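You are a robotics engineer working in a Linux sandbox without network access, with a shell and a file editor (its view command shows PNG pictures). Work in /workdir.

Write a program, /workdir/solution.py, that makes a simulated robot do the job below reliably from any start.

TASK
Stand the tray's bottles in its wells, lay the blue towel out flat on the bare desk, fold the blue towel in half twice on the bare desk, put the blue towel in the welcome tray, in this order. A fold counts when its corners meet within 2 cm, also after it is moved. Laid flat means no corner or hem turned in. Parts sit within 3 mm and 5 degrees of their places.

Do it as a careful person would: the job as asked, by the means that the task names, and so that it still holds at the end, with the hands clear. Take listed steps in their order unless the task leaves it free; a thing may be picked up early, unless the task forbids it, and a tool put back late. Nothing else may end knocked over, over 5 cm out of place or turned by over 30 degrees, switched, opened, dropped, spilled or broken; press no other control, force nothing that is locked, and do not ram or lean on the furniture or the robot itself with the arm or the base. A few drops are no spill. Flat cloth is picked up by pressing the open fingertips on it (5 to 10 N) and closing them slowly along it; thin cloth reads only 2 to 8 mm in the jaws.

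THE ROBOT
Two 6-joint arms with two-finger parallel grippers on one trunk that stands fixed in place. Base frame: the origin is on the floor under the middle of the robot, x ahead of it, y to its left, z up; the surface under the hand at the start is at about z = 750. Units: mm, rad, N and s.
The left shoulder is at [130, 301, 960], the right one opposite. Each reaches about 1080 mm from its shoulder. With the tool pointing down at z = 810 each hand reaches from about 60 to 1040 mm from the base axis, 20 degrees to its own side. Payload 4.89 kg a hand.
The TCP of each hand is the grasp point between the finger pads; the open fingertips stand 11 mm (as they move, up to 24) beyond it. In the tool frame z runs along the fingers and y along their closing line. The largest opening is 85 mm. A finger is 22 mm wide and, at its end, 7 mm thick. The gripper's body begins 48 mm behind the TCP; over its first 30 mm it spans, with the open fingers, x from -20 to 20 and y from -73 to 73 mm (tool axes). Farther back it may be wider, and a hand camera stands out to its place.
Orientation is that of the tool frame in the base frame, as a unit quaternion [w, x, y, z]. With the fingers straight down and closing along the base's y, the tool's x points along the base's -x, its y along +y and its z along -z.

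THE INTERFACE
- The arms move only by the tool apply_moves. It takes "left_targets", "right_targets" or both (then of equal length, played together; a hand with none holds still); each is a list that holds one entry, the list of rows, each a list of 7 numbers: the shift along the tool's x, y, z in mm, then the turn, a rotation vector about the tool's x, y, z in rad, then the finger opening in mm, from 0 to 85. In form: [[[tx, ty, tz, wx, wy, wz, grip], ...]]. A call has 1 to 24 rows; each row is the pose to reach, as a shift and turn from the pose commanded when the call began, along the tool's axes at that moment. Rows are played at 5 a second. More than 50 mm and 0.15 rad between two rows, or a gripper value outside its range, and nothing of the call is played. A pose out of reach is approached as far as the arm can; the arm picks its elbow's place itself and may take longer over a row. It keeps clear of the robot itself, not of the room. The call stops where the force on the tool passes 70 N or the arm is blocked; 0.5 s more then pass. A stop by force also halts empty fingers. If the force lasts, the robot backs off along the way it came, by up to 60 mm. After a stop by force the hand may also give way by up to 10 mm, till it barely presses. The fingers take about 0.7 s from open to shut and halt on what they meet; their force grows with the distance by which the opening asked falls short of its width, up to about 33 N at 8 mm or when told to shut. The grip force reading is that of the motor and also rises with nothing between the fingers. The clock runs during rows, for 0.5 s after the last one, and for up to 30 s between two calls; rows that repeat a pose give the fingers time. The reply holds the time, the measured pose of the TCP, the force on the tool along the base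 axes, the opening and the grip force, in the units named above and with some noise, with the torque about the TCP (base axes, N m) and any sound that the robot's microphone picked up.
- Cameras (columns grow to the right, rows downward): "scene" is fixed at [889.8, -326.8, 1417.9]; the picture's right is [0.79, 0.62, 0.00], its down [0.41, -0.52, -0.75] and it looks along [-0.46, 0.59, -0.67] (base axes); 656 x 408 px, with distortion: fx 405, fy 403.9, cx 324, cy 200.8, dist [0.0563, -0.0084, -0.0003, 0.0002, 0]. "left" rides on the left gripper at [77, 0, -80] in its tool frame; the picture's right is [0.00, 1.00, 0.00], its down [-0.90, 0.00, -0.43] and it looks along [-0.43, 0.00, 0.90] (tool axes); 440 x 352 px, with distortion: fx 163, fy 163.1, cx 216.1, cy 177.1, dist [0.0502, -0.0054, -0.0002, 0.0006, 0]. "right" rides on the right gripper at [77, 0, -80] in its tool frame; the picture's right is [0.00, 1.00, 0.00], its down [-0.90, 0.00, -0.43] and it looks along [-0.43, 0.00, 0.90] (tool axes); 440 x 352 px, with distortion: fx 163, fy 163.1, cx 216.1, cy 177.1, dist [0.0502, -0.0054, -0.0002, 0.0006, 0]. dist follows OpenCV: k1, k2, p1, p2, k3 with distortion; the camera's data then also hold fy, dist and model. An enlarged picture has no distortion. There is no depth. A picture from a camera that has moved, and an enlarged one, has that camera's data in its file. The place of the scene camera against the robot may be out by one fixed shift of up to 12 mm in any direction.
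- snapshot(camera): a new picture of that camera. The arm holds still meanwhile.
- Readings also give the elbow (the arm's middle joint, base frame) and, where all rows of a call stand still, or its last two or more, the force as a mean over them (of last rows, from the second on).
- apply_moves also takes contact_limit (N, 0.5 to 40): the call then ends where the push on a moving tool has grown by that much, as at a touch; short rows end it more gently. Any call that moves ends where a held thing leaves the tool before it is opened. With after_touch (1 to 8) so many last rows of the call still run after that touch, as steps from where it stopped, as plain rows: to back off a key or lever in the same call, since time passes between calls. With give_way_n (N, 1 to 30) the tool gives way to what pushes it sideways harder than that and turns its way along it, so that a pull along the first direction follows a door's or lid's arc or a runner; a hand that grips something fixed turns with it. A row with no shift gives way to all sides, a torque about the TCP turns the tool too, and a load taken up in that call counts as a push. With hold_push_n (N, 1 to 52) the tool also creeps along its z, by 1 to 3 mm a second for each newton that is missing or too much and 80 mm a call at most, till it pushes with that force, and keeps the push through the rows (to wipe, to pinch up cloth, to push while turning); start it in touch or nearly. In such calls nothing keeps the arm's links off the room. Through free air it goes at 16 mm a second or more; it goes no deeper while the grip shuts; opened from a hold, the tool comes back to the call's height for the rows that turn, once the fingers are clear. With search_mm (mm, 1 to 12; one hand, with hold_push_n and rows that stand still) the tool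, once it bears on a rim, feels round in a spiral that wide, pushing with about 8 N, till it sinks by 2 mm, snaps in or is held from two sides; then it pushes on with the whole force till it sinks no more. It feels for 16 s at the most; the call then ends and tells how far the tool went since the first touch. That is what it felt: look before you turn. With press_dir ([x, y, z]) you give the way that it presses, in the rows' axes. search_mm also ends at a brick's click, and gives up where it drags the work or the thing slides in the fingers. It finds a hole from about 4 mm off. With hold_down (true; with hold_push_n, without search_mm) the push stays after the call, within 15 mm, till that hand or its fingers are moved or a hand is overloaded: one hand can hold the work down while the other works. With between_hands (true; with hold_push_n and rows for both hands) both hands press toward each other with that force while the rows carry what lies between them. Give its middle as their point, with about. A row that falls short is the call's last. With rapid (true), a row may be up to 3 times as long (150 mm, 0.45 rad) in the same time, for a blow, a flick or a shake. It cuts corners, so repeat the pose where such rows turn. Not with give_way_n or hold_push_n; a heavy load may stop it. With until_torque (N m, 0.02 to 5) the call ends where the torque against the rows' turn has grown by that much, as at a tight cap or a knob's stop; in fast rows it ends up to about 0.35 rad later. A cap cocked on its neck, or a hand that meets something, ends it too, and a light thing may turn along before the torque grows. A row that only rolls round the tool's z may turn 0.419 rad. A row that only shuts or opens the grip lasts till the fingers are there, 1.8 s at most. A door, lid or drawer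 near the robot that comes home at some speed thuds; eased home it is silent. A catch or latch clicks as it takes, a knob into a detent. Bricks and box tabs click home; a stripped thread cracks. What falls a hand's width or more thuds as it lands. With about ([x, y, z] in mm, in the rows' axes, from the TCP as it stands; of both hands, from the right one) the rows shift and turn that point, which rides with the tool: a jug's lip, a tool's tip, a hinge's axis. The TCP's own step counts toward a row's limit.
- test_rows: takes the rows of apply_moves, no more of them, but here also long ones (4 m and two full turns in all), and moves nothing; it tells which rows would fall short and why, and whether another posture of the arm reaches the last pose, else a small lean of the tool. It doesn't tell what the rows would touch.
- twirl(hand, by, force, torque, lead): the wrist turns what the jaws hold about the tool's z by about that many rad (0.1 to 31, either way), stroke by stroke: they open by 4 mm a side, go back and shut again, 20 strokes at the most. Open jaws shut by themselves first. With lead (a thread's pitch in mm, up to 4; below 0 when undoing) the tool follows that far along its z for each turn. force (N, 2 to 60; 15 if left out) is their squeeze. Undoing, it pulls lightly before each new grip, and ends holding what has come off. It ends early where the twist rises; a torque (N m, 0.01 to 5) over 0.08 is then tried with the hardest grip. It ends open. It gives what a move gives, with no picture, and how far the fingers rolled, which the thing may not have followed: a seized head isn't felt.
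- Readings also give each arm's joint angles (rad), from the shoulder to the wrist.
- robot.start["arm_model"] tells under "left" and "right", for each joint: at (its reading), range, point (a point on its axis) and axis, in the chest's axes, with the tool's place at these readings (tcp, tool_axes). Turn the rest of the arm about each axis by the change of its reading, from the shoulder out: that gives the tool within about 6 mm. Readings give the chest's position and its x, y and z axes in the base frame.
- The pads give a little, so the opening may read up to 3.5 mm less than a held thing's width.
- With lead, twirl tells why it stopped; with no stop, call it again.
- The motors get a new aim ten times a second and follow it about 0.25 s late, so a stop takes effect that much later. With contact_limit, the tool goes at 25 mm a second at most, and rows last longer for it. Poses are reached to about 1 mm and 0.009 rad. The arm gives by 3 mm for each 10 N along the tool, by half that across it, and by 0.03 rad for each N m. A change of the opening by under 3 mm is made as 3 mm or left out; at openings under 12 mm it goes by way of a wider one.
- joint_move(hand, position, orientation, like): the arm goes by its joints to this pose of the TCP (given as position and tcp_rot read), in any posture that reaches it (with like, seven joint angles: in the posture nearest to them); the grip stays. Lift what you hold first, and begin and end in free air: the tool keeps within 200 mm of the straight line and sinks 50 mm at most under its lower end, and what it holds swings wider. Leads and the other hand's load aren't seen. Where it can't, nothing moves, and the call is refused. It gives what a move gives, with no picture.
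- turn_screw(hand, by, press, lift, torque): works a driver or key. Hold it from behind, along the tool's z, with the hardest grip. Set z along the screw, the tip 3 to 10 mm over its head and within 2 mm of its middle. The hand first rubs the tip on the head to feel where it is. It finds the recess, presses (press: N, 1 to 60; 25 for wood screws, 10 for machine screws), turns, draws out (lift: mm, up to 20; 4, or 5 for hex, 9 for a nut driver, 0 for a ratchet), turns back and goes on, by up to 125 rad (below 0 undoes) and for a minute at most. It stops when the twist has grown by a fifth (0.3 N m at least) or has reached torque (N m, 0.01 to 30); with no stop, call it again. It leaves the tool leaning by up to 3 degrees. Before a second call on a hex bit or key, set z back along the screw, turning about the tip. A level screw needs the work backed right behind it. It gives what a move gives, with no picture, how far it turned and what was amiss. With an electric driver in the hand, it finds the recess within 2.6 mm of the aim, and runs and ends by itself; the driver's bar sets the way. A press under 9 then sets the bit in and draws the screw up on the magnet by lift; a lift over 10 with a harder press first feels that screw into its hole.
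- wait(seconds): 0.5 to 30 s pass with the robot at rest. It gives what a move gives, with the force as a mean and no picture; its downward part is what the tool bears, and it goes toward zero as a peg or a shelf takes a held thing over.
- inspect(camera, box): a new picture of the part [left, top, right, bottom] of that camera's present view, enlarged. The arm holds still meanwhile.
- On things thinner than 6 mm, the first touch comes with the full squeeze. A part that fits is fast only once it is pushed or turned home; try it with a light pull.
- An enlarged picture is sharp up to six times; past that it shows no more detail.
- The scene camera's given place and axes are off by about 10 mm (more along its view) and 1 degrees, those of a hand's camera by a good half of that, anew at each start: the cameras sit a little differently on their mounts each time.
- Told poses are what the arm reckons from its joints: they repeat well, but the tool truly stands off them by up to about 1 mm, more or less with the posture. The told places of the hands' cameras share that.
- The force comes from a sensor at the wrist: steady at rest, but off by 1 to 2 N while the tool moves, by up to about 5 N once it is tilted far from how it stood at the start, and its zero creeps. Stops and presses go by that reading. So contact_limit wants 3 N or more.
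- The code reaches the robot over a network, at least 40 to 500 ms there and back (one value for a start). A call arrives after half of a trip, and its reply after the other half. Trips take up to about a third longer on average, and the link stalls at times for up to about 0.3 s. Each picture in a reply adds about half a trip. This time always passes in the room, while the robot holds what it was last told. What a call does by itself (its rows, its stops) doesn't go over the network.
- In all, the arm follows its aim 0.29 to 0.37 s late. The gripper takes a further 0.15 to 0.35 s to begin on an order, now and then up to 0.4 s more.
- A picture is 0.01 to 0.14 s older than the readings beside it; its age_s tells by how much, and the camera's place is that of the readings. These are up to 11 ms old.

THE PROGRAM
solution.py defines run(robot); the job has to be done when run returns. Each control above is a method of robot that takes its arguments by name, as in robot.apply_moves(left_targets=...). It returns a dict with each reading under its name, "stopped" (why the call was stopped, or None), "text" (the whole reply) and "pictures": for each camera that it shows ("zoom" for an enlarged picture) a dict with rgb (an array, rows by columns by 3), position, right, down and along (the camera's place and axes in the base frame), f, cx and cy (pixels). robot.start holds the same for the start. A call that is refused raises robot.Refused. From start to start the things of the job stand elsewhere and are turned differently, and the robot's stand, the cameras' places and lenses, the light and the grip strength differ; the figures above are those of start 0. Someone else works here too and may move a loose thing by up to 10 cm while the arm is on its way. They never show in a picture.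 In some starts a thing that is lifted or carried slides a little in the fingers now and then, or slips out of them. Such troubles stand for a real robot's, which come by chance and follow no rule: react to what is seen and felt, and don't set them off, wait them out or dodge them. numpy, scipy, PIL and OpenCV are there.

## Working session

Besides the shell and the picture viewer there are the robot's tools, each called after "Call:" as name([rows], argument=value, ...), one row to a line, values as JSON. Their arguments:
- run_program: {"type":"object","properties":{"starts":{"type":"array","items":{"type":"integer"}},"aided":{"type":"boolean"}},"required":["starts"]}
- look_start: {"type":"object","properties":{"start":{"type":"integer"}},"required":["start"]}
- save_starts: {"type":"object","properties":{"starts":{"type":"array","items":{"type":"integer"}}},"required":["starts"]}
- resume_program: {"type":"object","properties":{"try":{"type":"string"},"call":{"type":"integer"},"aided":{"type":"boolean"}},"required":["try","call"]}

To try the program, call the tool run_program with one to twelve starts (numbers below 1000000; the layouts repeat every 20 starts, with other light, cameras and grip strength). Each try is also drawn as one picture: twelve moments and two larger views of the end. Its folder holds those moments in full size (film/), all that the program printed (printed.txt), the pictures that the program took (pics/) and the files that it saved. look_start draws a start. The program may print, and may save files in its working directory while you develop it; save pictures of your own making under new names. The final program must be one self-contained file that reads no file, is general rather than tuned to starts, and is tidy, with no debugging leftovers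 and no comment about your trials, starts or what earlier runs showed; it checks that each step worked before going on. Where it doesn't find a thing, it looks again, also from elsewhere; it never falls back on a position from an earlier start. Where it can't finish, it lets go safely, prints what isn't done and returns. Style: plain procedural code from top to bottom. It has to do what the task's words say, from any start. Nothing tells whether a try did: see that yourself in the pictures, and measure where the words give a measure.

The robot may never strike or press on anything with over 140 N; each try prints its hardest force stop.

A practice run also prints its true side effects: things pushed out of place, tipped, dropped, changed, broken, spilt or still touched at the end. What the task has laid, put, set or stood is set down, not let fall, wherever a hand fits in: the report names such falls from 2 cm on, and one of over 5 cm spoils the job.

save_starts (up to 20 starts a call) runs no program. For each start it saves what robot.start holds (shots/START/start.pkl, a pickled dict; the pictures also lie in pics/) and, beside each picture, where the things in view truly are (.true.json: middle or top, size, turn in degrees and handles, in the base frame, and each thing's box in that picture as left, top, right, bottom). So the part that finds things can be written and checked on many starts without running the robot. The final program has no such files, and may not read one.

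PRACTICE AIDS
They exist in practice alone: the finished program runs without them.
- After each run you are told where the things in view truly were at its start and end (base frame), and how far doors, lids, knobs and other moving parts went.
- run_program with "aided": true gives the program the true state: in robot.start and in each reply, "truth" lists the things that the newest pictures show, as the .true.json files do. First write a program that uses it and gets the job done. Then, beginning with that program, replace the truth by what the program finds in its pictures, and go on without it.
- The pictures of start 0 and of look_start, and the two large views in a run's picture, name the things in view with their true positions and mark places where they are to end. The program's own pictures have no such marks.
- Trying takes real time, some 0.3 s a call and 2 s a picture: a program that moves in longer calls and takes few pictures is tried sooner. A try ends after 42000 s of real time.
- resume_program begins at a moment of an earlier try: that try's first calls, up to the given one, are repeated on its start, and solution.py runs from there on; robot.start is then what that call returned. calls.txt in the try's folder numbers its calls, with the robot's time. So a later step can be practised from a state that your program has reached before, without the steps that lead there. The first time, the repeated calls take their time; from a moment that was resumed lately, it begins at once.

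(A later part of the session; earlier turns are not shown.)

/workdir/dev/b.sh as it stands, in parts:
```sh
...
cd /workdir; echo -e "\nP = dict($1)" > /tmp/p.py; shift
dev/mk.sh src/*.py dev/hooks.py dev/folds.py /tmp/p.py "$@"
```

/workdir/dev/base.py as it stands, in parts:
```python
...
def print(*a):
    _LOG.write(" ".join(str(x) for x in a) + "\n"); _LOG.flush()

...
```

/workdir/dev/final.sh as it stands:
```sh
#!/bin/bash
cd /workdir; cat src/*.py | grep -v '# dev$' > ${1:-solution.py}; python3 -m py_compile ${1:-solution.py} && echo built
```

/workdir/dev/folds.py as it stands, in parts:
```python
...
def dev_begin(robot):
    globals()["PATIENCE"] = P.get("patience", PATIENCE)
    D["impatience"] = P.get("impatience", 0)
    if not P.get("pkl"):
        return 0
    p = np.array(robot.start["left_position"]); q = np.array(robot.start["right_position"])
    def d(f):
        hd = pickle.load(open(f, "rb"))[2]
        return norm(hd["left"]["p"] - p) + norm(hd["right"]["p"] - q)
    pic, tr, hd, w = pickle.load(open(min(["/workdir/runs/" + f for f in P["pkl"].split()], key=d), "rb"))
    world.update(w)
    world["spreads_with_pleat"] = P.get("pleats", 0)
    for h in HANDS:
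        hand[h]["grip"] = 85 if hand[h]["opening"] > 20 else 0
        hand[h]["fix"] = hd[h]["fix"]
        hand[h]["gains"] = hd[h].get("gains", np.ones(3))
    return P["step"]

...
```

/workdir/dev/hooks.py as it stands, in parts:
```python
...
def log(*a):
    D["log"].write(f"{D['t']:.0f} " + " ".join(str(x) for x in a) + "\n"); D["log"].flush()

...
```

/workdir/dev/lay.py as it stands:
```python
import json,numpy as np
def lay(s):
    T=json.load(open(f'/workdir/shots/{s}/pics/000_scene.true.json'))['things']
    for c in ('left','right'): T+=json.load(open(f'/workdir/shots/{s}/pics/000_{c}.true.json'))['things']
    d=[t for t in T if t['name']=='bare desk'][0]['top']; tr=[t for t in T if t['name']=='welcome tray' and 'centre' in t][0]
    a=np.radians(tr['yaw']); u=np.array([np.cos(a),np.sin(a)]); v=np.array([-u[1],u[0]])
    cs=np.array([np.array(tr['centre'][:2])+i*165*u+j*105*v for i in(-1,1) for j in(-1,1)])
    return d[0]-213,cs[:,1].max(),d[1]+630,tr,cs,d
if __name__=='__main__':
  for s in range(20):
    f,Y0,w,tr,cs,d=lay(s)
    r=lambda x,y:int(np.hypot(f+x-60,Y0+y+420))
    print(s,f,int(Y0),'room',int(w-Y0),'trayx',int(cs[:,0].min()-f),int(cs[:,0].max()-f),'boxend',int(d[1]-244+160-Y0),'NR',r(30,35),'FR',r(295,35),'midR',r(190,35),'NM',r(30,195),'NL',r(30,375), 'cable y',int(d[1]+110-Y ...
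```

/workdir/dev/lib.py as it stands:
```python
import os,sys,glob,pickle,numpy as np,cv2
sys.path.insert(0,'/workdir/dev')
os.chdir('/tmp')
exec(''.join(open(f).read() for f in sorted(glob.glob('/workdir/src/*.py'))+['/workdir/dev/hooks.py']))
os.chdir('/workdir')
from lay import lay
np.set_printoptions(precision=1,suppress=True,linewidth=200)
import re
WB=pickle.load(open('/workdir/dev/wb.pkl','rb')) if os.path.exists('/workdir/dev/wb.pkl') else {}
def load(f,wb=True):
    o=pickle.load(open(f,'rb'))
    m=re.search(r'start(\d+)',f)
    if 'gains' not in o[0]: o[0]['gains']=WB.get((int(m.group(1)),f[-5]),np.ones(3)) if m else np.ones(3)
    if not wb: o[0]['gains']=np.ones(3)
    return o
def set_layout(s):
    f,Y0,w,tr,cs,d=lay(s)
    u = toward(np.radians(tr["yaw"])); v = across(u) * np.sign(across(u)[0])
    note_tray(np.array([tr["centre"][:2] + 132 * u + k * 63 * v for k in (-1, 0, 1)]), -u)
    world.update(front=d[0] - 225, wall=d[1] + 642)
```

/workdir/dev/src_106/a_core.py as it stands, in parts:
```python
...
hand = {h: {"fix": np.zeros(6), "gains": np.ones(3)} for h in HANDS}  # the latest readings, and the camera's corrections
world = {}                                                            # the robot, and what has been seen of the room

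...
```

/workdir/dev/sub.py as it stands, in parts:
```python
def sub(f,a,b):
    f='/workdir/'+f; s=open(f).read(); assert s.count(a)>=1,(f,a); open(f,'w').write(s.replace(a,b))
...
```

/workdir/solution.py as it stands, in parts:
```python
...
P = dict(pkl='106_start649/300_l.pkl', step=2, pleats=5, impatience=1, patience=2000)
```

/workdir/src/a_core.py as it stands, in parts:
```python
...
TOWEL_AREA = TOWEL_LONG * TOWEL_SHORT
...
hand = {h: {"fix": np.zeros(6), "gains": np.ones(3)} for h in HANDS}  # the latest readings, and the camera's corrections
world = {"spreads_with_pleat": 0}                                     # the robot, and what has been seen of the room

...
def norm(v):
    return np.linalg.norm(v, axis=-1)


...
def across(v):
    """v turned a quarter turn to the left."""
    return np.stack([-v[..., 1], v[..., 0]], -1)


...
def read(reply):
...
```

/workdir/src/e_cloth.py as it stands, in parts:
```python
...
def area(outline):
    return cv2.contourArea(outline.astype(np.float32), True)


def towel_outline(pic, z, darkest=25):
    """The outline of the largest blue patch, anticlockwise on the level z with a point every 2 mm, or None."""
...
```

View /workdir/view/a.png

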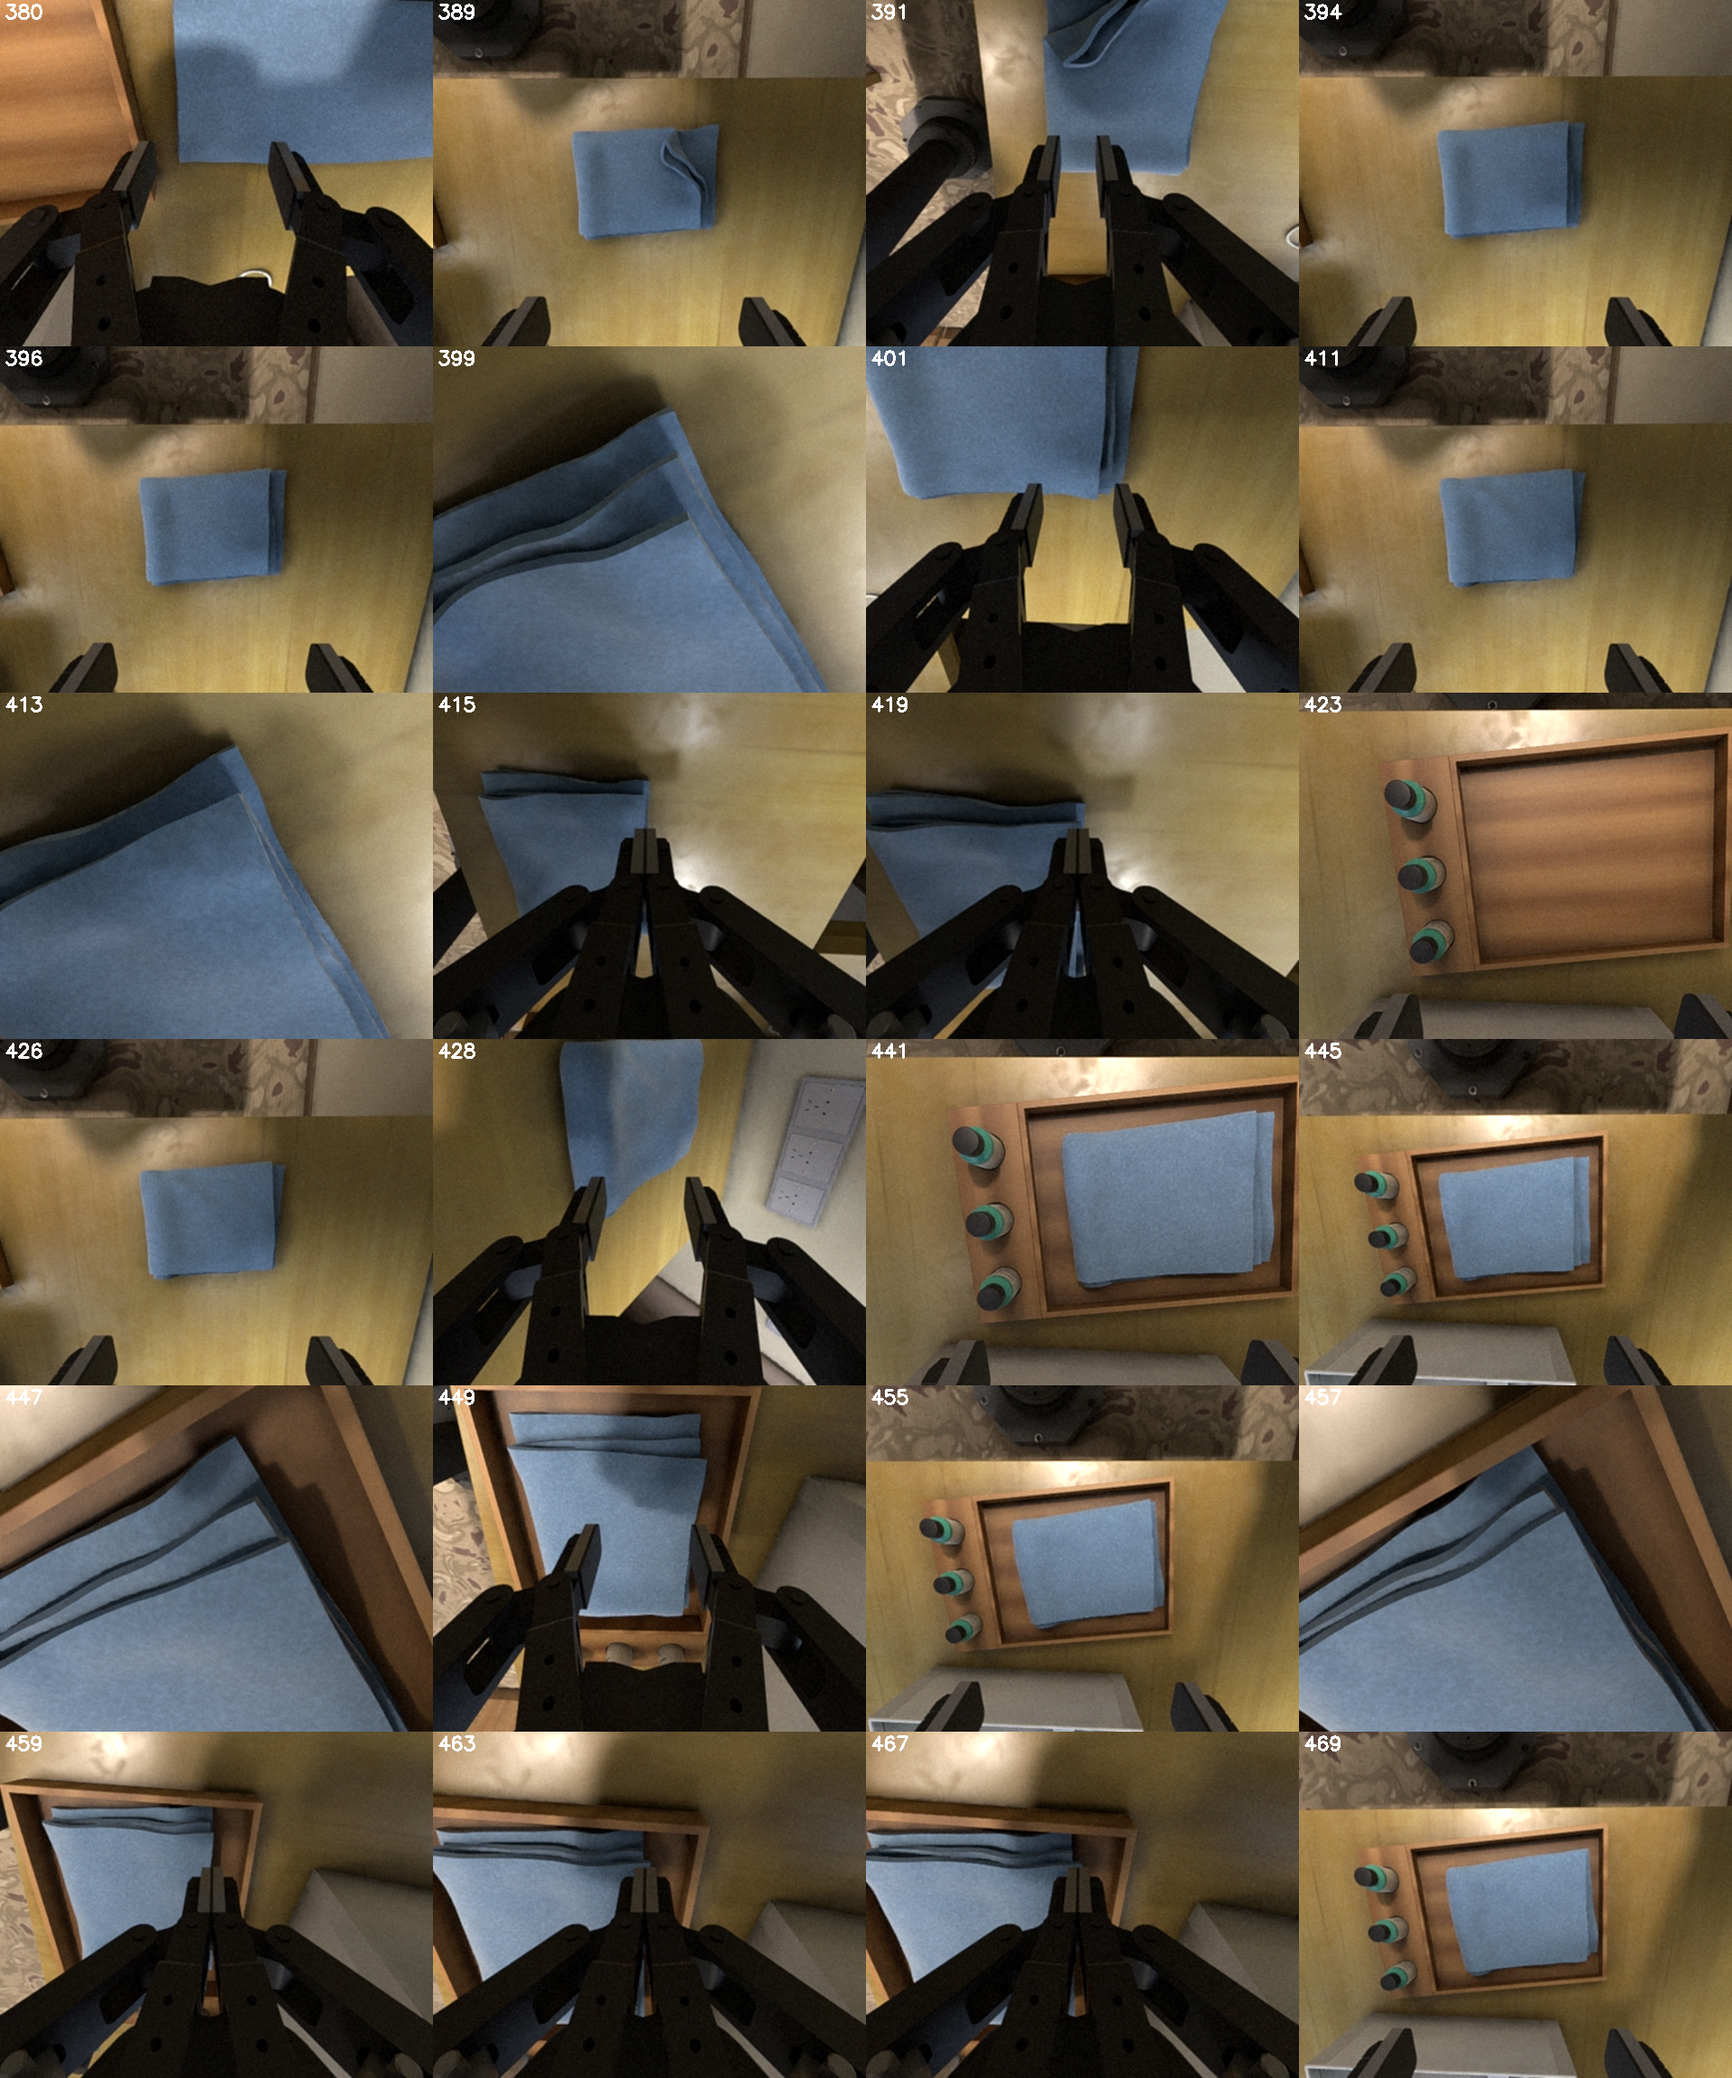

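```bash
cd /workdir && cp dev/src_106/e_cloth.py dev/src_106/f_flat.py src/ && python3 - <<'EOF'
import sys; sys.path.insert(0,'dev')
from sub import *
sub('src/a_core.py','''world = {"spreads_with_pleat": 0}                                     # the robot''','''world = {}                                                            # the robot''')
sub('dev/folds.py','''    world["spreads_with_pleat"] = P.get("pleats", 0)
''','')
EOF
cp dev/solution_105.py solution.py; diff -r dev/src_106 src; date -r dev/r_grip.py; cat dev/r_grip.py; grep -l "ask\b" runs/*/log.txt; grep "empty\|ask" runs/089_start138/log.txt | cut -c1-150; grep -h "np.linspace(width - 4" runs/*/solution.py | sort | uniq -c
```

```text
diff -r dev/src_106/a_core.py src/a_core.py
9c9
< from scipy.ndimage import gaussian_filter1d, gaussian_gradient_magnitude, map_coordinates, maximum_filter1d, median_filter
---
> from scipy.ndimage import gaussian_filter1d, gaussian_gradient_magnitude, grey_closing, map_coordinates, maximum_filter1d, median_filter
diff -r dev/src_106/g_fold.py src/g_fold.py
130c130
<     first = median_filter(edges.argmax(0), 15, mode="nearest")
---
>     first = grey_closing(median_filter(edges.argmax(0), 15, mode="nearest"), 25, mode="nearest")
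173c173,174
<     spots = [at(off_rim(corner + out * (0.6 * way - across(way)), way, R, 0), floor + 20 + tip_length(0)) for out in (0, 4)]
---
>     spots = [corner] if floor == DESK else [corner, corner + 2.4 * way - 4 * across(way)]
>     spots = [at(off_rim(spot, way, R, 0), floor + 20 + tip_length(0)) for spot in spots]
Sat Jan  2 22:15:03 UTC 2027

def run(robot):
    world["robot"] = robot
    read(robot.start)
    for h in HANDS:
        hand[h]["grip"] = 85
    picture("right", [150, 130, 290, 242])
    def bottle():
        return min(truth("mouthwash bottle"), key=lambda t: norm(np.array(t["centre"][:2]) - hand["right"]["p"][:2]))
    for z, g, steps in [(797, 0, (4, 10, 16, 22, 28, 35)), (797, 0, (35, 35)), (797, 0, (35, 35)), (797, 23, (35, 35)), (806, 0, (35, 35)), (806, 23, (35, 35)), (797, 0, (35, 35)), (806, 0, (35, 35))]:
        b = bottle()
        move("right", at(b["centre"], 870), down(), 52)
        route({"right": [(at(b["centre"], z), None, None)]}, speed=25, contact_limit=5)
        move("right", grip=g, rest=2)
        out = []
        for k, dz in enumerate(steps):
            s = route({"right": [(at(b["centre"], z + dz) + [0, -20 * (k == len(steps) - 1), 0], None, None)]}, speed=80, rest=2)
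            F, G = D["last"]["right_force"][2], D["last"]["right_gripper_force"]
            picture("right", [150, 130, 290, 242])
            out.append(f"{dz}: up {bottle()['centre'][2] - 798:.0f} o {hand['right']['opening']} F {F} G {G}")
        print(z, g, " | ".join(out))
        route({"right": [(at(b["centre"], z + dz), None, None)]}, speed=25, contact_limit=4)
        touch_down("right", z - 3)
        move("right", grip=48, rest=3)
        move("right", at(hand["right"]["p"], 870))
        picture("right", [150, 130, 290, 242])
        if bottle()["tilt"] > 20: return
runs/089_start138/log.txt
runs/090_start138/log.txt
295 ask 15 l[282,367,778]o=16.3 r[7,-806,1061]o=84.7 7.3
297 ask 12 l[282,367,778]o=14.3 r[7,-806,1061]o=84.7 12.0 [-0.1, 0.8, 6.7]
319 ask 15 l[48,405,777]o=15.0 r[7,-806,1061]o=84.7 1.0
321 ask 12 l[48,405,778]o=12.9 r[7,-806,1061]o=84.7 3.4 [0.2, 0.1, 7.0]
323 ask 9 l[48,405,778]o=10.9 r[7,-806,1061]o=84.7 6.7 [0.7, 0.4, 7.8]
325 ask 6 l[47,405,778]o=7.5 r[7,-806,1061]o=84.7 6.8 [-1.5, 2.4, 7.1]
327 ask 3 l[47,405,778]o=5.4 r[7,-806,1061]o=84.7 10.7 [-1.8, 2.6, 7.1]
329 ask 0 l[47,406,778]o=3.1 r[7,-806,1061]o=84.7 36.1 [-1.1, 2.7, 9.1]
344 empty 15 l[231,221,1069]o=15.3 r[7,-806,1061]o=84.7 0.1
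345 empty 12 l[231,221,1069]o=11.9 r[7,-806,1061]o=84.7 0.1
347 empty 9 l[231,221,1069]o=8.5 r[7,-806,1061]o=84.7 0.0
349 empty 6 l[231,221,1069]o=5.1 r[7,-806,1061]o=84.7 0.1
351 empty 3 l[231,221,1069]o=2.4 r[7,-806,1061]o=84.7 0.0
352 empty 0 l[231,221,1069]o=0.0 r[7,-806,1061]o=84.7 29.9
    124             rows = [(hand[h]["p"], R, grip) for grip in (width, width, *np.linspace(width - 4, 0, 8), 0)]
      2         openings = [width, width, *np.linspace(width - 4, 0, 8), 0]
      2         rows = [(hand[h]["p"], R, grip) for grip in (width, width, *np.linspace(width - 4, 15, 6), 15, 15)]
     12     play({h: [(hand[h]["p"] + (tip_length(grip) - tip_length(width)) * UP, R, grip) for grip in (*np.linspace(width - 4, 9, 6), 9)]})
     12     rows = [(hand[h]["p"], R, grip) for grip in (width, width, *np.linspace(width - 4, 0, 8), 0)]
```

```bash
cd /workdir && cat > dev/knots.py <<'EOF'
exec(open('/workdir/dev/lib.py').read())
tot=0
for d in sorted(glob.glob('runs/0[6-9][0-9]_*')+glob.glob('runs/1*')):
    if not os.path.exists(d+'/log.txt'): continue
    L=open(d+'/log.txt').read()
    if '=== look_around' not in L: continue
    n=L.count(' spread '); tot+=1
    if n<5: continue
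    out=[]
    for f in sorted(glob.glob(d+'/*_l.pkl'),key=lambda f:int(os.path.basename(f)[:-6])):
        pic,tr,hd,w=load(f)
        if hd['left']['p'][2]>1040 and 'front' in w:
            o=towel_outline(pic,754)
            if o is None or area(o)<0.92*TOWEL_AREA: continue
            a,b=np.roll(o,20,0),np.roll(o,-20,0)
            out.append(round((((o-a)*across(b-a)).sum(1)/norm(b-a)).max()))
    print(d,n,out)
print(tot)
EOF
python3 dev/knots.py
```

```text
runs/061_start17 5 [2, 2]
runs/069_start109 7 [2, 2]
runs/069_start113 12 [2, 2, 1, 1]
runs/069_start115 8 [8, 1, 1]
runs/071_start127 7 [2, 2]
runs/076_start126 18 [1, 1]
runs/076_start135 17 [2, 2]
runs/076_start138 119 [14, 14, 14, 11, 12, 7, 1, 1, 4, 1, 13, 12, 5, 1, 15, 9, 5, 5, 13, 5, 9, 4, 11, 2, 11, 11, 6, 7, 11, 12, 3, 14, 8, 2, 4, 7, 11, 2, 8, 7, 1, 9, 13, 11, 4, 16, 1, 15, 14, 1, 15, 14, 1, 1, 1, 16, 4, 6, 15, 8, 4, 7, 7, 7, 9, 4, 8, 9, 8, 16]
runs/091_start146 10 [5, 3, 4, 3, 5, 2, 2]
runs/091_start155 13 [6, 2]
runs/091_start156 5 [2, 2, 2, 2]
runs/091_start157 10 []
runs/091_start158 17 [10, 1, 10, 4, 9, 5]
runs/094_start207 5 [2, 2, 3, 2]
runs/094_start217 5 [1, 1]
runs/098_start401 5 [1, 1, 1]
runs/099_start421 10 [2, 2, 2]
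runs/099_start425 5 [9, 3, 3, 2, 2]
runs/099_start427 10 [1, 1, 1, 1, 1, 2, 2]
runs/099_start429 9 [13, 6, 5, 2, 2]
runs/099_start433 10 [2, 2, 1, 1, 1, 1]
runs/099_start437 13 [2, 1, 1, 4, 4, 1, 1]
runs/100_start446 7 [1, 1]
runs/100_start477 8 [2, 2, 3]
runs/103_start527 9 [1, 1, 6, 9, 1, 1]
runs/103_start528 16 [2, 2, 6, 3, 4, 1, 1]
runs/103_start537 9 [5, 6, 9, 9]
runs/106_start649 14 [9, 9, 11, 10, 10, 10, 10, 10, 12, 12, 12, 12]
runs/106_start657 8 [5, 5, 1, 1]
runs/106_start658 8 [2, 1, 1, 1]
114
```

```bash
cd /workdir && python3 - <<'EOF'
exec(open('/workdir/dev/lib.py').read())
ims=[]
for n in (89,110,151,171,191,304):
    pic,tr,hd,w=load(f'runs/106_start649/{n:03d}_l.pkl')
    im=np.ascontiguousarray(pic['rgb'][:,:,::-1]); im=np.clip(im*(170/np.percentile(im,95)),0,255).astype(np.uint8)
    im=cv2.resize(im[:220,80:360],None,fx=2,fy=2,interpolation=cv2.INTER_CUBIC); cv2.putText(im,str(n),(4,16),0,0.5,(0,255,255),1); ims.append(im)
cv2.imwrite('view/a.png',np.vstack([np.hstack(ims[:3]),np.hstack(ims[3:])]))
EOF
```

```text
(no output)
```

View /workdir/view/a.png

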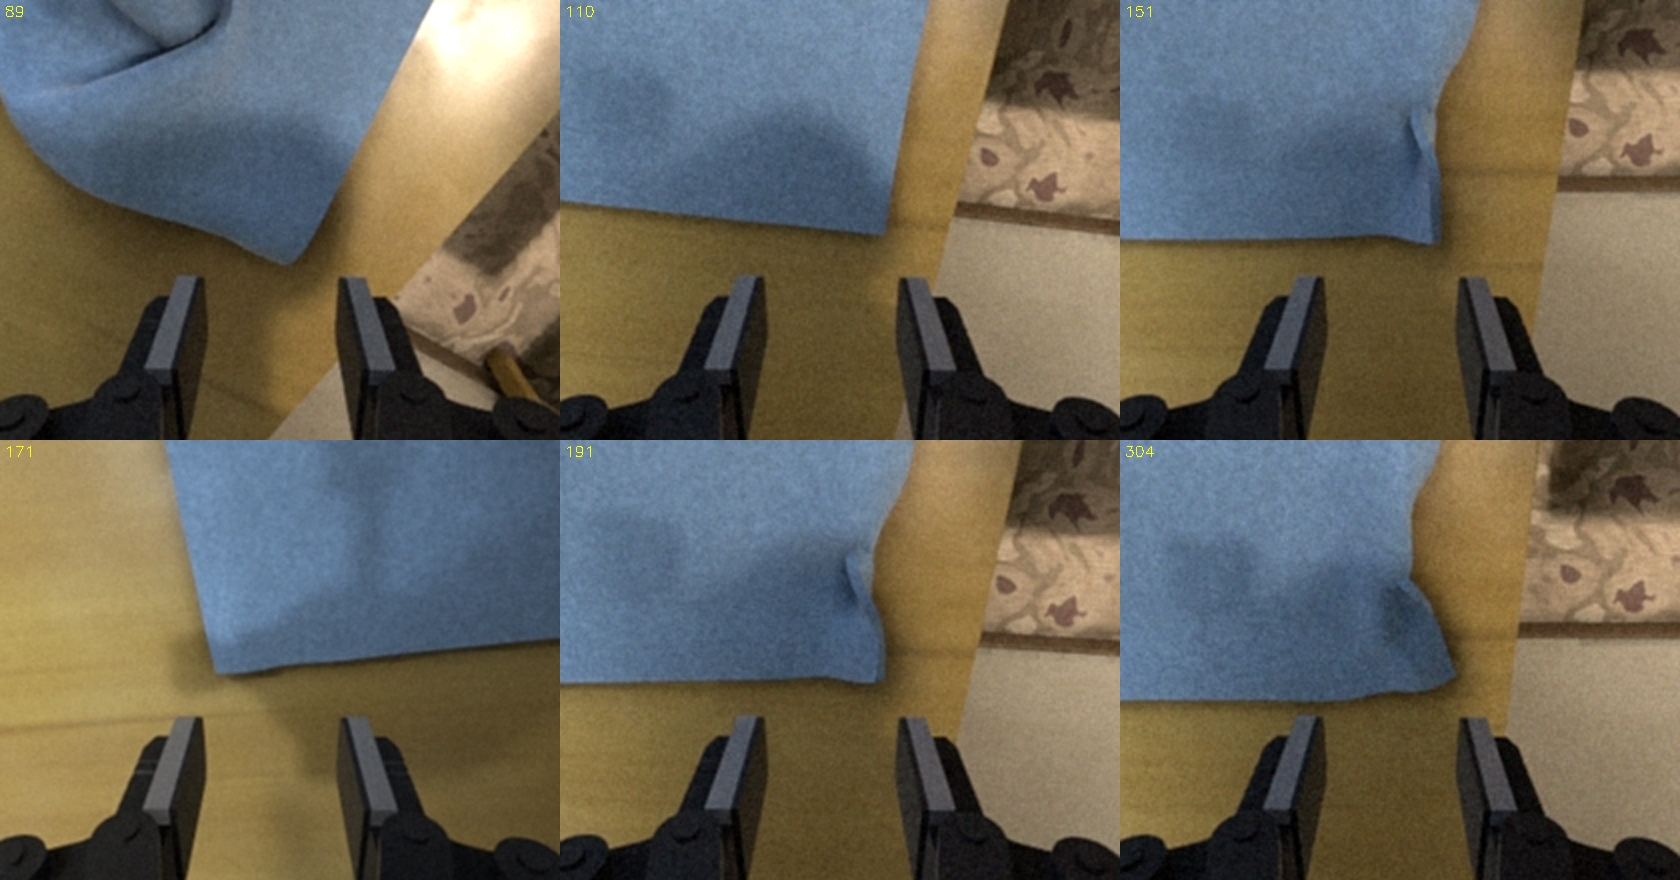

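```bash
cd /workdir && dev/final.sh && cp solution.py dev/solution_108.py && rm -rf dev/src_108 && cp -r src dev/src_108 && diff dev/solution_105.py solution.py; python3 dev/lint.py 2>&1 | tail; awk 'length>140' solution.py | wc -l
```

```text
built
9c9
< from scipy.ndimage import gaussian_filter1d, gaussian_gradient_magnitude, map_coordinates, maximum_filter1d, median_filter
---
> from scipy.ndimage import gaussian_filter1d, gaussian_gradient_magnitude, grey_closing, map_coordinates, maximum_filter1d, median_filter
1254c1254
<     first = median_filter(edges.argmax(0), 15, mode="nearest")
---
>     first = grey_closing(median_filter(edges.argmax(0), 15, mode="nearest"), 25, mode="nearest")
1268c1268,1269
<     p = at(off_rim(corner - 10 * way + 40 * across(way), way, R, 40), floor + 17.5 - deeper + tip_length(40))
---
>     beside, height = (40, 17.5) if floor == DESK else (32, 18.5)
>     p = at(off_rim(corner - 10 * way + beside * across(way), way, R, 40), floor + height - deeper + tip_length(40))
1273c1274
<     shift = 0.8 * lag if two_layers else lag + np.clip(lag @ way, 0, SPRING_BACK) * way
---
>     shift = 0.7 * lag if two_layers else lag + np.clip(lag @ way, 0, SPRING_BACK) * way + 2 * across(way)
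1292,1296c1293,1299
<     R = upright(at(corner, floor + 10 + tip_length(0)), way)
<     p = at(off_rim(corner, way, R, 0), floor + 20 + tip_length(0))
<     hover({"left": (p, R)}, 0)
<     move("left", p + 15 * UP, speed=100)
<     touch_down("left", floor + 15, 14)
---
>     R = upright(at(corner - 5 * across(way), floor + 10 + tip_length(0)), way)
>     spots = [corner] if floor == DESK else [corner, corner + 2.4 * way - 4 * across(way)]
>     spots = [at(off_rim(spot, way, R, 0), floor + 20 + tip_length(0)) for spot in spots]
>     hover({"left": (spots[0], R)}, 0)
>     for p in spots:
>         travel({"left": [rise("left", p[2] + 15), (p + 15 * UP, None, None)]}, speed=100)
>         touch_down("left", floor + 15, 14)
Traceback (most recent call last):
  File "/workdir/dev/lint.py", line 2, in <module>
    src=open(sys.argv[1]).read(); t=symtable.symtable(src,'f','exec'); G={s.get_name() for s in t.get_symbols() if s.is_assigned() or s.is_imported() or s.is_namespace()}
             ~~~~~~~~^^^
IndexError: list index out of range
0
```

Call:
run_program(starts=[669,672,667,677,678,660,662,663,664,665,670,675])

```text
start 669: the program ran to its end; ended at 622 s after 261 calls; force stops 0; side effects: none; picture: runs/108_start669/film.png
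truly, at the start (base frame, mm): welcome tray middle [634.0, 104.0, 764.0], turned -85.0 degrees; mouthwash bottle middle [605.0, 207.0, 798.0], turned -85.0 degrees; mouthwash bottle middle [656.0, 140.0, 798.0], turned -85.0 degrees; mouthwash bottle middle [623.0, 64.0, 798.0], turned -85.0 degrees; blue towel middle [661.0, 470.0, 770.0], its own corners [[664.0, 518.0, 753.0], [737.0, 417.0, 754.0], [690.0, 352.0, 753.0], [551.0, 549.0, 754.0]], 31% lying open; bare desk top [715.0, 294.0, 750.0], turned -90.0 degrees; welcome tray top [631.0, 137.0, 756.0], turned -85.0 degrees
truly, at the end (base frame, mm): welcome tray middle [634.0, 104.0, 764.0], turned -85.0 degrees; mouthwash bottle middle [583.0, -32.0, 798.0], turned -77.0 degrees; mouthwash bottle middle [647.0, -27.0, 798.0], turned -4.0 degrees; mouthwash bottle middle [710.0, -21.0, 798.0], turned -93.0 degrees; blue towel middle [634.0, 147.0, 769.0], its own corners [[693.0, 247.0, 760.0], [695.0, 248.0, 780.0], [699.0, 243.0, 771.0], [699.0, 247.0, 766.0]], 25% lying open; bare desk top [715.0, 294.0, 750.0], turned -90.0 degrees; welcome tray top [632.0, 137.0, 756.0], turned -85.0 degrees; white box middle [913.0, 50.0, 825.0], turned -93.0 degrees
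Setback: stopped in row 2 (right hand): the held thing left the tool; the commanded pose is now the measured one
Done.

start 672: the program ran to its end; ended at 495 s after 230 calls; force stops 0; side effects: none; picture: runs/108_start672/film.png
truly, at the start (base frame, mm): welcome tray middle [568.0, 104.0, 764.0], turned -91.0 degrees; mouthwash bottle middle [549.0, 209.0, 798.0], turned -91.0 degrees; mouthwash bottle middle [593.0, 137.0, 798.0], turned -91.0 degrees; mouthwash bottle middle [552.0, 65.0, 798.0], turned -91.0 degrees; blue towel middle [591.0, 472.0, 771.0], its own corners [[595.0, 518.0, 753.0], [672.0, 414.0, 753.0], [604.0, 350.0, 756.0], [484.0, 551.0, 753.0]], 29% lying open; bare desk top [665.0, 294.0, 750.0], turned -90.0 degrees; welcome tray top [568.0, 137.0, 756.0], turned -91.0 degrees; white box middle [863.0, 50.0, 825.0], turned -93.0 degrees
truly, at the end (base frame, mm): welcome tray middle [568.0, 104.0, 764.0], turned -91.0 degrees; mouthwash bottle middle [501.0, -27.0, 798.0], turned -93.0 degrees; mouthwash bottle middle [566.0, -28.0, 798.0], turned -93.0 degrees; mouthwash bottle middle [630.0, -29.0, 798.0], turned -101.0 degrees; blue towel middle [573.0, 147.0, 769.0], its own corners [[642.0, 239.0, 759.0], [645.0, 240.0, 781.0], [646.0, 240.0, 771.0], [646.0, 240.0, 765.0]], 24% lying open; bare desk top [665.0, 294.0, 750.0], turned -90.0 degrees; welcome tray top [568.0, 137.0, 756.0], turned -91.0 degrees; white box middle [863.0, 50.0, 825.0], turned -93.0 degrees
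Done.

start 667: the program ran to its end; ended at 567 s after 251 calls; force stops 0; side effects: none; picture: runs/108_start667/film.png
truly, at the start (base frame, mm): welcome tray middle [584.0, 155.0, 764.0], turned -91.0 degrees; mouthwash bottle middle [565.0, 260.0, 798.0], turned -91.0 degrees; mouthwash bottle middle [609.0, 187.0, 798.0], turned -91.0 degrees; mouthwash bottle middle [568.0, 116.0, 798.0], turned -91.0 degrees; blue towel middle [653.0, 527.0, 771.0], its own corners [[661.0, 571.0, 753.0], [729.0, 460.0, 753.0], [662.0, 410.0, 755.0], [546.0, 605.0, 753.0]], 30% lying open; bare desk top [665.0, 344.0, 750.0], turned -90.0 degrees; welcome tray top [584.0, 188.0, 756.0], turned -91.0 degrees; white box middle [863.0, 100.0, 825.0], turned -93.0 degrees
truly, at the end (base frame, mm): welcome tray middle [583.0, 154.0, 764.0], turned -91.0 degrees; mouthwash bottle middle [517.0, 23.0, 798.0], turned -92.0 degrees; mouthwash bottle middle [582.0, 23.0, 798.0], turned -92.0 degrees; mouthwash bottle middle [646.0, 22.0, 798.0], turned -101.0 degrees; blue towel middle [583.0, 201.0, 768.0], its own corners [[642.0, 296.0, 759.0], [661.0, 286.0, 776.0], [657.0, 292.0, 767.0], [657.0, 299.0, 761.0]], 26% lying open; bare desk top [665.0, 344.0, 750.0], turned -90.0 degrees; welcome tray top [584.0, 187.0, 756.0], turned -91.0 degrees; white box middle [863.0, 100.0, 825.0], turned -93.0 degrees
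Setback: stopped in row 1 (left hand): the held thing left the tool; the commanded pose is now the measured one
Done.

start 677: the program ran to its end; ended at 850 s after 383 calls; force stops 0; side effects: none; picture: runs/108_start677/film.png
truly, at the start (base frame, mm): welcome tray middle [580.0, 159.0, 764.0], turned 94.0 degrees; mouthwash bottle middle [607.0, 55.0, 798.0], turned 94.0 degrees; mouthwash bottle middle [557.0, 124.0, 798.0], turned 94.0 degrees; mouthwash bottle middle [592.0, 199.0, 798.0], turned 94.0 degrees; blue towel middle [618.0, 460.0, 771.0], its own corners [[625.0, 508.0, 753.0], [696.0, 398.0, 753.0], [622.0, 340.0, 755.0], [516.0, 547.0, 753.0]], 29% lying open; bare desk top [665.0, 294.0, 750.0], turned -90.0 degrees; welcome tray top [582.0, 126.0, 756.0], turned 94.0 degrees; white box middle [863.0, 50.0, 825.0], turned -93.0 degrees
truly, at the end (base frame, mm): welcome tray middle [580.0, 159.0, 764.0], turned 94.0 degrees; mouthwash bottle middle [507.0, 286.0, 798.0], turned 101.0 degrees; mouthwash bottle middle [571.0, 291.0, 798.0], turned 101.0 degrees; mouthwash bottle middle [635.0, 294.0, 798.0], turned 85.0 degrees; blue towel middle [584.0, 150.0, 769.0], its own corners [[647.0, 247.0, 759.0], [649.0, 246.0, 779.0], [647.0, 242.0, 772.0], [652.0, 254.0, 765.0]], 25% lying open; bare desk top [665.0, 294.0, 750.0], turned -90.0 degrees; welcome tray top [582.0, 126.0, 756.0], turned 94.0 degrees; white box middle [863.0, 50.0, 825.0], turned -93.0 degrees
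Done.

start 678: the program ran to its end; ended at 534 s after 227 calls; force stops 0; side effects: none; picture: runs/108_start678/film.png
truly, at the start (base frame, mm): welcome tray middle [558.0, -6.0, 764.0], turned 93.0 degrees; mouthwash bottle middle [583.0, -110.0, 798.0], turned 93.0 degrees; mouthwash bottle middle [534.0, -40.0, 798.0], turned 93.0 degrees; mouthwash bottle middle [571.0, 34.0, 798.0], turned 93.0 degrees; blue towel middle [585.0, 377.0, 771.0], its own corners [[588.0, 424.0, 753.0], [656.0, 312.0, 753.0], [591.0, 261.0, 754.0], [476.0, 460.0, 753.0]], 28% lying open; bare desk top [615.0, 194.0, 750.0], turned -90.0 degrees; welcome tray top [559.0, -39.0, 756.0], turned 93.0 degrees; white box middle [812.0, -50.0, 825.0], turned -93.0 degrees
truly, at the end (base frame, mm): welcome tray middle [558.0, -6.0, 764.0], turned 93.0 degrees; mouthwash bottle middle [487.0, 123.0, 798.0], turned 97.0 degrees; mouthwash bottle middle [551.0, 126.0, 798.0], turned 98.0 degrees; mouthwash bottle middle [615.0, 128.0, 798.0], turned 84.0 degrees; blue towel middle [563.0, -22.0, 769.0], its own corners [[630.0, 71.0, 759.0], [628.0, 75.0, 777.0], [631.0, 74.0, 771.0], [633.0, 80.0, 765.0]], 26% lying open; bare desk top [615.0, 194.0, 750.0], turned -90.0 degrees; welcome tray top [559.0, -39.0, 756.0], turned 93.0 degrees; white box middle [812.0, -50.0, 825.0], turned -93.0 degrees
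Done.

start 660: the program ran to its end; ended at 591 s after 269 calls; force stops 0; side effects: none; picture: runs/108_start660/film.png
truly, at the start (base frame, mm): welcome tray middle [592.0, 103.0, 764.0], turned -86.0 degrees; mouthwash bottle middle [565.0, 206.0, 798.0], turned -86.0 degrees; mouthwash bottle middle [615.0, 138.0, 798.0], turned -86.0 degrees; mouthwash bottle middle [580.0, 63.0, 798.0], turned -86.0 degrees; blue towel middle [641.0, 472.0, 771.0], its own corners [[656.0, 516.0, 753.0], [717.0, 399.0, 753.0], [638.0, 362.0, 753.0], [549.0, 562.0, 753.0]], 29% lying open; bare desk top [665.0, 294.0, 750.0], turned -90.0 degrees; welcome tray top [590.0, 136.0, 756.0], turned -86.0 degrees
truly, at the end (base frame, mm): welcome tray middle [592.0, 103.0, 764.0], turned -86.0 degrees; mouthwash bottle middle [538.0, -34.0, 798.0], turned -81.0 degrees; mouthwash bottle middle [602.0, -28.0, 798.0], turned -78.0 degrees; mouthwash bottle middle [665.0, -24.0, 798.0], turned -94.0 degrees; blue towel middle [588.0, 149.0, 769.0], its own corners [[650.0, 250.0, 764.0], [651.0, 248.0, 771.0], [647.0, 249.0, 778.0], [639.0, 252.0, 759.0]], 25% lying open; bare desk top [665.0, 294.0, 750.0], turned -90.0 degrees; welcome tray top [590.0, 136.0, 756.0], turned -86.0 degrees; white box middle [863.0, 50.0, 825.0], turned -93.0 degrees
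Done.

start 662: the program ran to its end; ended at 450 s after 209 calls; force stops 0; side effects: none; picture: runs/108_start662/film.png
truly, at the start (base frame, mm): welcome tray middle [623.0, 103.0, 764.0], turned -93.0 degrees; mouthwash bottle middle [609.0, 209.0, 798.0], turned -93.0 degrees; mouthwash bottle middle [650.0, 135.0, 798.0], turned -93.0 degrees; mouthwash bottle middle [606.0, 65.0, 798.0], turned -93.0 degrees; blue towel middle [659.0, 470.0, 771.0], its own corners [[663.0, 518.0, 753.0], [739.0, 413.0, 753.0], [665.0, 345.0, 756.0], [552.0, 554.0, 753.0]], 30% lying open; bare desk top [715.0, 294.0, 750.0], turned -90.0 degrees; welcome tray top [625.0, 136.0, 756.0], turned -93.0 degrees; white box middle [912.0, 50.0, 825.0], turned -93.0 degrees
truly, at the end (base frame, mm): welcome tray middle [623.0, 103.0, 764.0], turned -93.0 degrees; mouthwash bottle middle [552.0, -25.0, 798.0], turned -98.0 degrees; mouthwash bottle middle [616.0, -28.0, 798.0], turned -85.0 degrees; mouthwash bottle middle [680.0, -31.0, 798.0], turned -99.0 degrees; blue towel middle [628.0, 147.0, 768.0], its own corners [[697.0, 237.0, 759.0], [705.0, 230.0, 779.0], [702.0, 237.0, 770.0], [706.0, 245.0, 761.0]], 27% lying open; bare desk top [715.0, 294.0, 750.0], turned -90.0 degrees; welcome tray top [625.0, 136.0, 756.0], turned -93.0 degrees; white box middle [912.0, 50.0, 825.0], turned -93.0 degrees
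Done.

start 663: the program ran to its end; ended at 505 s after 228 calls; force stops 0; side effects: none; picture: runs/108_start663/film.png
truly, at the start (base frame, mm): welcome tray middle [647.0, 2.0, 764.0], turned -94.0 degrees; mouthwash bottle middle [633.0, 108.0, 798.0], turned -94.0 degrees; mouthwash bottle middle [673.0, 34.0, 798.0], turned -94.0 degrees; mouthwash bottle middle [629.0, -36.0, 798.0], turned -94.0 degrees; blue towel middle [664.0, 366.0, 770.0], its own corners [[672.0, 411.0, 753.0], [738.0, 304.0, 753.0], [665.0, 242.0, 761.0], [562.0, 442.0, 753.0]], 30% lying open; bare desk top [715.0, 194.0, 750.0], turned -90.0 degrees; welcome tray top [649.0, 35.0, 756.0], turned -94.0 degrees; white box middle [912.0, -50.0, 825.0], turned -93.0 degrees
truly, at the end (base frame, mm): welcome tray middle [647.0, 2.0, 764.0], turned -94.0 degrees; mouthwash bottle middle [574.0, -126.0, 798.0], turned -100.0 degrees; mouthwash bottle middle [639.0, -130.0, 798.0], turned -87.0 degrees; mouthwash bottle middle [702.0, -134.0, 798.0], turned -99.0 degrees; blue towel middle [648.0, 44.0, 769.0], its own corners [[718.0, 136.0, 759.0], [717.0, 137.0, 778.0], [721.0, 134.0, 771.0], [723.0, 136.0, 765.0]], 25% lying open; bare desk top [715.0, 194.0, 750.0], turned -90.0 degrees; welcome tray top [649.0, 35.0, 756.0], turned -94.0 degrees; white box middle [912.0, -50.0, 825.0], turned -93.0 degrees
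Done.

start 664: the program ran to its end; ended at 497 s after 228 calls; force stops 0; side effects: none; picture: runs/108_start664/film.png
truly, at the start (base frame, mm): welcome tray middle [575.0, 53.0, 764.0], turned -89.0 degrees; mouthwash bottle middle [552.0, 158.0, 798.0], turned -89.0 degrees; mouthwash bottle middle [599.0, 87.0, 798.0], turned -89.0 degrees; mouthwash bottle middle [561.0, 14.0, 798.0], turned -89.0 degrees; blue towel middle [635.0, 427.0, 771.0], its own corners [[638.0, 474.0, 753.0], [706.0, 362.0, 753.0], [641.0, 311.0, 754.0], [526.0, 510.0, 753.0]], 28% lying open; bare desk top [665.0, 244.0, 750.0], turned -90.0 degrees; welcome tray top [574.0, 86.0, 756.0], turned -89.0 degrees; white box middle [862.0, 0.0, 825.0], turned -93.0 degrees
truly, at the end (base frame, mm): welcome tray middle [575.0, 53.0, 764.0], turned -89.0 degrees; mouthwash bottle middle [514.0, -80.0, 798.0], turned -88.0 degrees; mouthwash bottle middle [579.0, -79.0, 798.0], turned -88.0 degrees; mouthwash bottle middle [642.0, -77.0, 798.0], turned -98.0 degrees; blue towel middle [579.0, 98.0, 769.0], its own corners [[642.0, 196.0, 759.0], [646.0, 195.0, 777.0], [648.0, 189.0, 771.0], [647.0, 196.0, 765.0]], 26% lying open; bare desk top [665.0, 244.0, 750.0], turned -90.0 degrees; welcome tray top [574.0, 86.0, 756.0], turned -89.0 degrees; white box middle [862.0, 0.0, 825.0], turned -93.0 degrees
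Done.

start 665: the program ran to its end; ended at 552 s after 232 calls; force stops 0; side effects: none; picture: runs/108_start665/film.png
truly, at the start (base frame, mm): welcome tray middle [583.0, 102.0, 764.0], turned -92.0 degrees; mouthwash bottle middle [566.0, 208.0, 798.0], turned -92.0 degrees; mouthwash bottle middle [609.0, 134.0, 798.0], turned -92.0 degrees; mouthwash bottle middle [567.0, 64.0, 798.0], turned -92.0 degrees; blue towel middle [609.0, 477.0, 771.0], its own corners [[613.0, 524.0, 753.0], [680.0, 412.0, 753.0], [613.0, 358.0, 755.0], [502.0, 563.0, 753.0]], 29% lying open; bare desk top [665.0, 294.0, 750.0], turned -90.0 degrees; welcome tray top [584.0, 135.0, 756.0], turned -92.0 degrees
truly, at the end (base frame, mm): welcome tray middle [583.0, 102.0, 764.0], turned -92.0 degrees; mouthwash bottle middle [514.0, -28.0, 798.0], turned -95.0 degrees; mouthwash bottle middle [578.0, -29.0, 798.0], turned -94.0 degrees; mouthwash bottle middle [642.0, -31.0, 798.0], turned -102.0 degrees; blue towel middle [582.0, 144.0, 768.0], its own corners [[649.0, 242.0, 759.0], [650.0, 235.0, 778.0], [647.0, 238.0, 772.0], [652.0, 242.0, 764.0]], 25% lying open; bare desk top [665.0, 294.0, 750.0], turned -90.0 degrees; welcome tray top [584.0, 135.0, 756.0], turned -92.0 degrees; white box middle [863.0, 50.0, 825.0], turned -93.0 degrees
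Done.

start 670: the program ran to its end; ended at 910 s after 391 calls; force stops 0; side effects: none; picture: runs/108_start670/film.png
truly, at the start (base frame, mm): welcome tray middle [641.0, 37.0, 764.0], turned -94.0 degrees; mouthwash bottle middle [628.0, 143.0, 798.0], turned -94.0 degrees; mouthwash bottle middle [668.0, 68.0, 798.0], turned -94.0 degrees; mouthwash bottle middle [623.0, -1.0, 798.0], turned -94.0 degrees; blue towel middle [680.0, 340.0, 770.0], its own corners [[684.0, 387.0, 753.0], [760.0, 283.0, 753.0], [686.0, 214.0, 756.0], [574.0, 422.0, 753.0]], 30% lying open; bare desk top [715.0, 144.0, 750.0], turned -90.0 degrees; welcome tray top [643.0, 70.0, 756.0], turned -94.0 degrees
truly, at the end (base frame, mm): welcome tray middle [641.0, 37.0, 764.0], turned -94.0 degrees; mouthwash bottle middle [567.0, -90.0, 798.0], turned -102.0 degrees; mouthwash bottle middle [632.0, -94.0, 798.0], turned -87.0 degrees; mouthwash bottle middle [695.0, -98.0, 798.0], turned -100.0 degrees; blue towel middle [641.0, 87.0, 768.0], its own corners [[705.0, 181.0, 765.0], [707.0, 186.0, 771.0], [702.0, 185.0, 781.0], [709.0, 180.0, 759.0]], 25% lying open; bare desk top [715.0, 144.0, 750.0], turned -90.0 degrees; welcome tray top [643.0, 70.0, 756.0], turned -94.0 degrees; white box middle [912.0, -100.0, 825.0], turned -93.0 degrees
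Setback: the first fold is askew
Setback: stopped in row 1 (right hand): the held thing left the tool; the commanded pose is now the measured one
Done.

start 675: the program ran to its end; ended at 620 s after 274 calls; force stops 0; side effects: none; picture: runs/108_start675/film.png
truly, at the start (base frame, mm): welcome tray middle [552.0, 69.0, 764.0], turned -93.0 degrees; mouthwash bottle middle [537.0, 175.0, 798.0], turned -93.0 degrees; mouthwash bottle middle [579.0, 101.0, 798.0], turned -93.0 degrees; mouthwash bottle middle [536.0, 31.0, 798.0], turned -93.0 degrees; blue towel middle [599.0, 383.0, 770.0], its own corners [[608.0, 431.0, 753.0], [671.0, 322.0, 754.0], [608.0, 260.0, 757.0], [505.0, 478.0, 753.0]], 31% lying open; bare desk top [615.0, 194.0, 750.0], turned -90.0 degrees; welcome tray top [554.0, 102.0, 756.0], turned -93.0 degrees; white box middle [812.0, -50.0, 825.0], turned -93.0 degrees; small USB charger middle [954.0, -66.0, 761.0], turned -11.0 degrees
truly, at the end (base frame, mm): welcome tray middle [552.0, 69.0, 764.0], turned -93.0 degrees; mouthwash bottle middle [482.0, -58.0, 798.0], turned -35.0 degrees; mouthwash bottle middle [546.0, -62.0, 798.0], turned -85.0 degrees; mouthwash bottle middle [610.0, -65.0, 798.0], turned -97.0 degrees; blue towel middle [555.0, 111.0, 769.0], its own corners [[622.0, 205.0, 759.0], [624.0, 206.0, 776.0], [628.0, 199.0, 770.0], [628.0, 204.0, 765.0]], 26% lying open; bare desk top [615.0, 194.0, 750.0], turned -90.0 degrees; welcome tray top [554.0, 102.0, 756.0], turned -93.0 degrees; white box middle [812.0, -50.0, 825.0], turned -93.0 degrees
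Setback: stopped in row 1 (right hand): the held thing left the tool; the commanded pose is now the measured one
Done.
```

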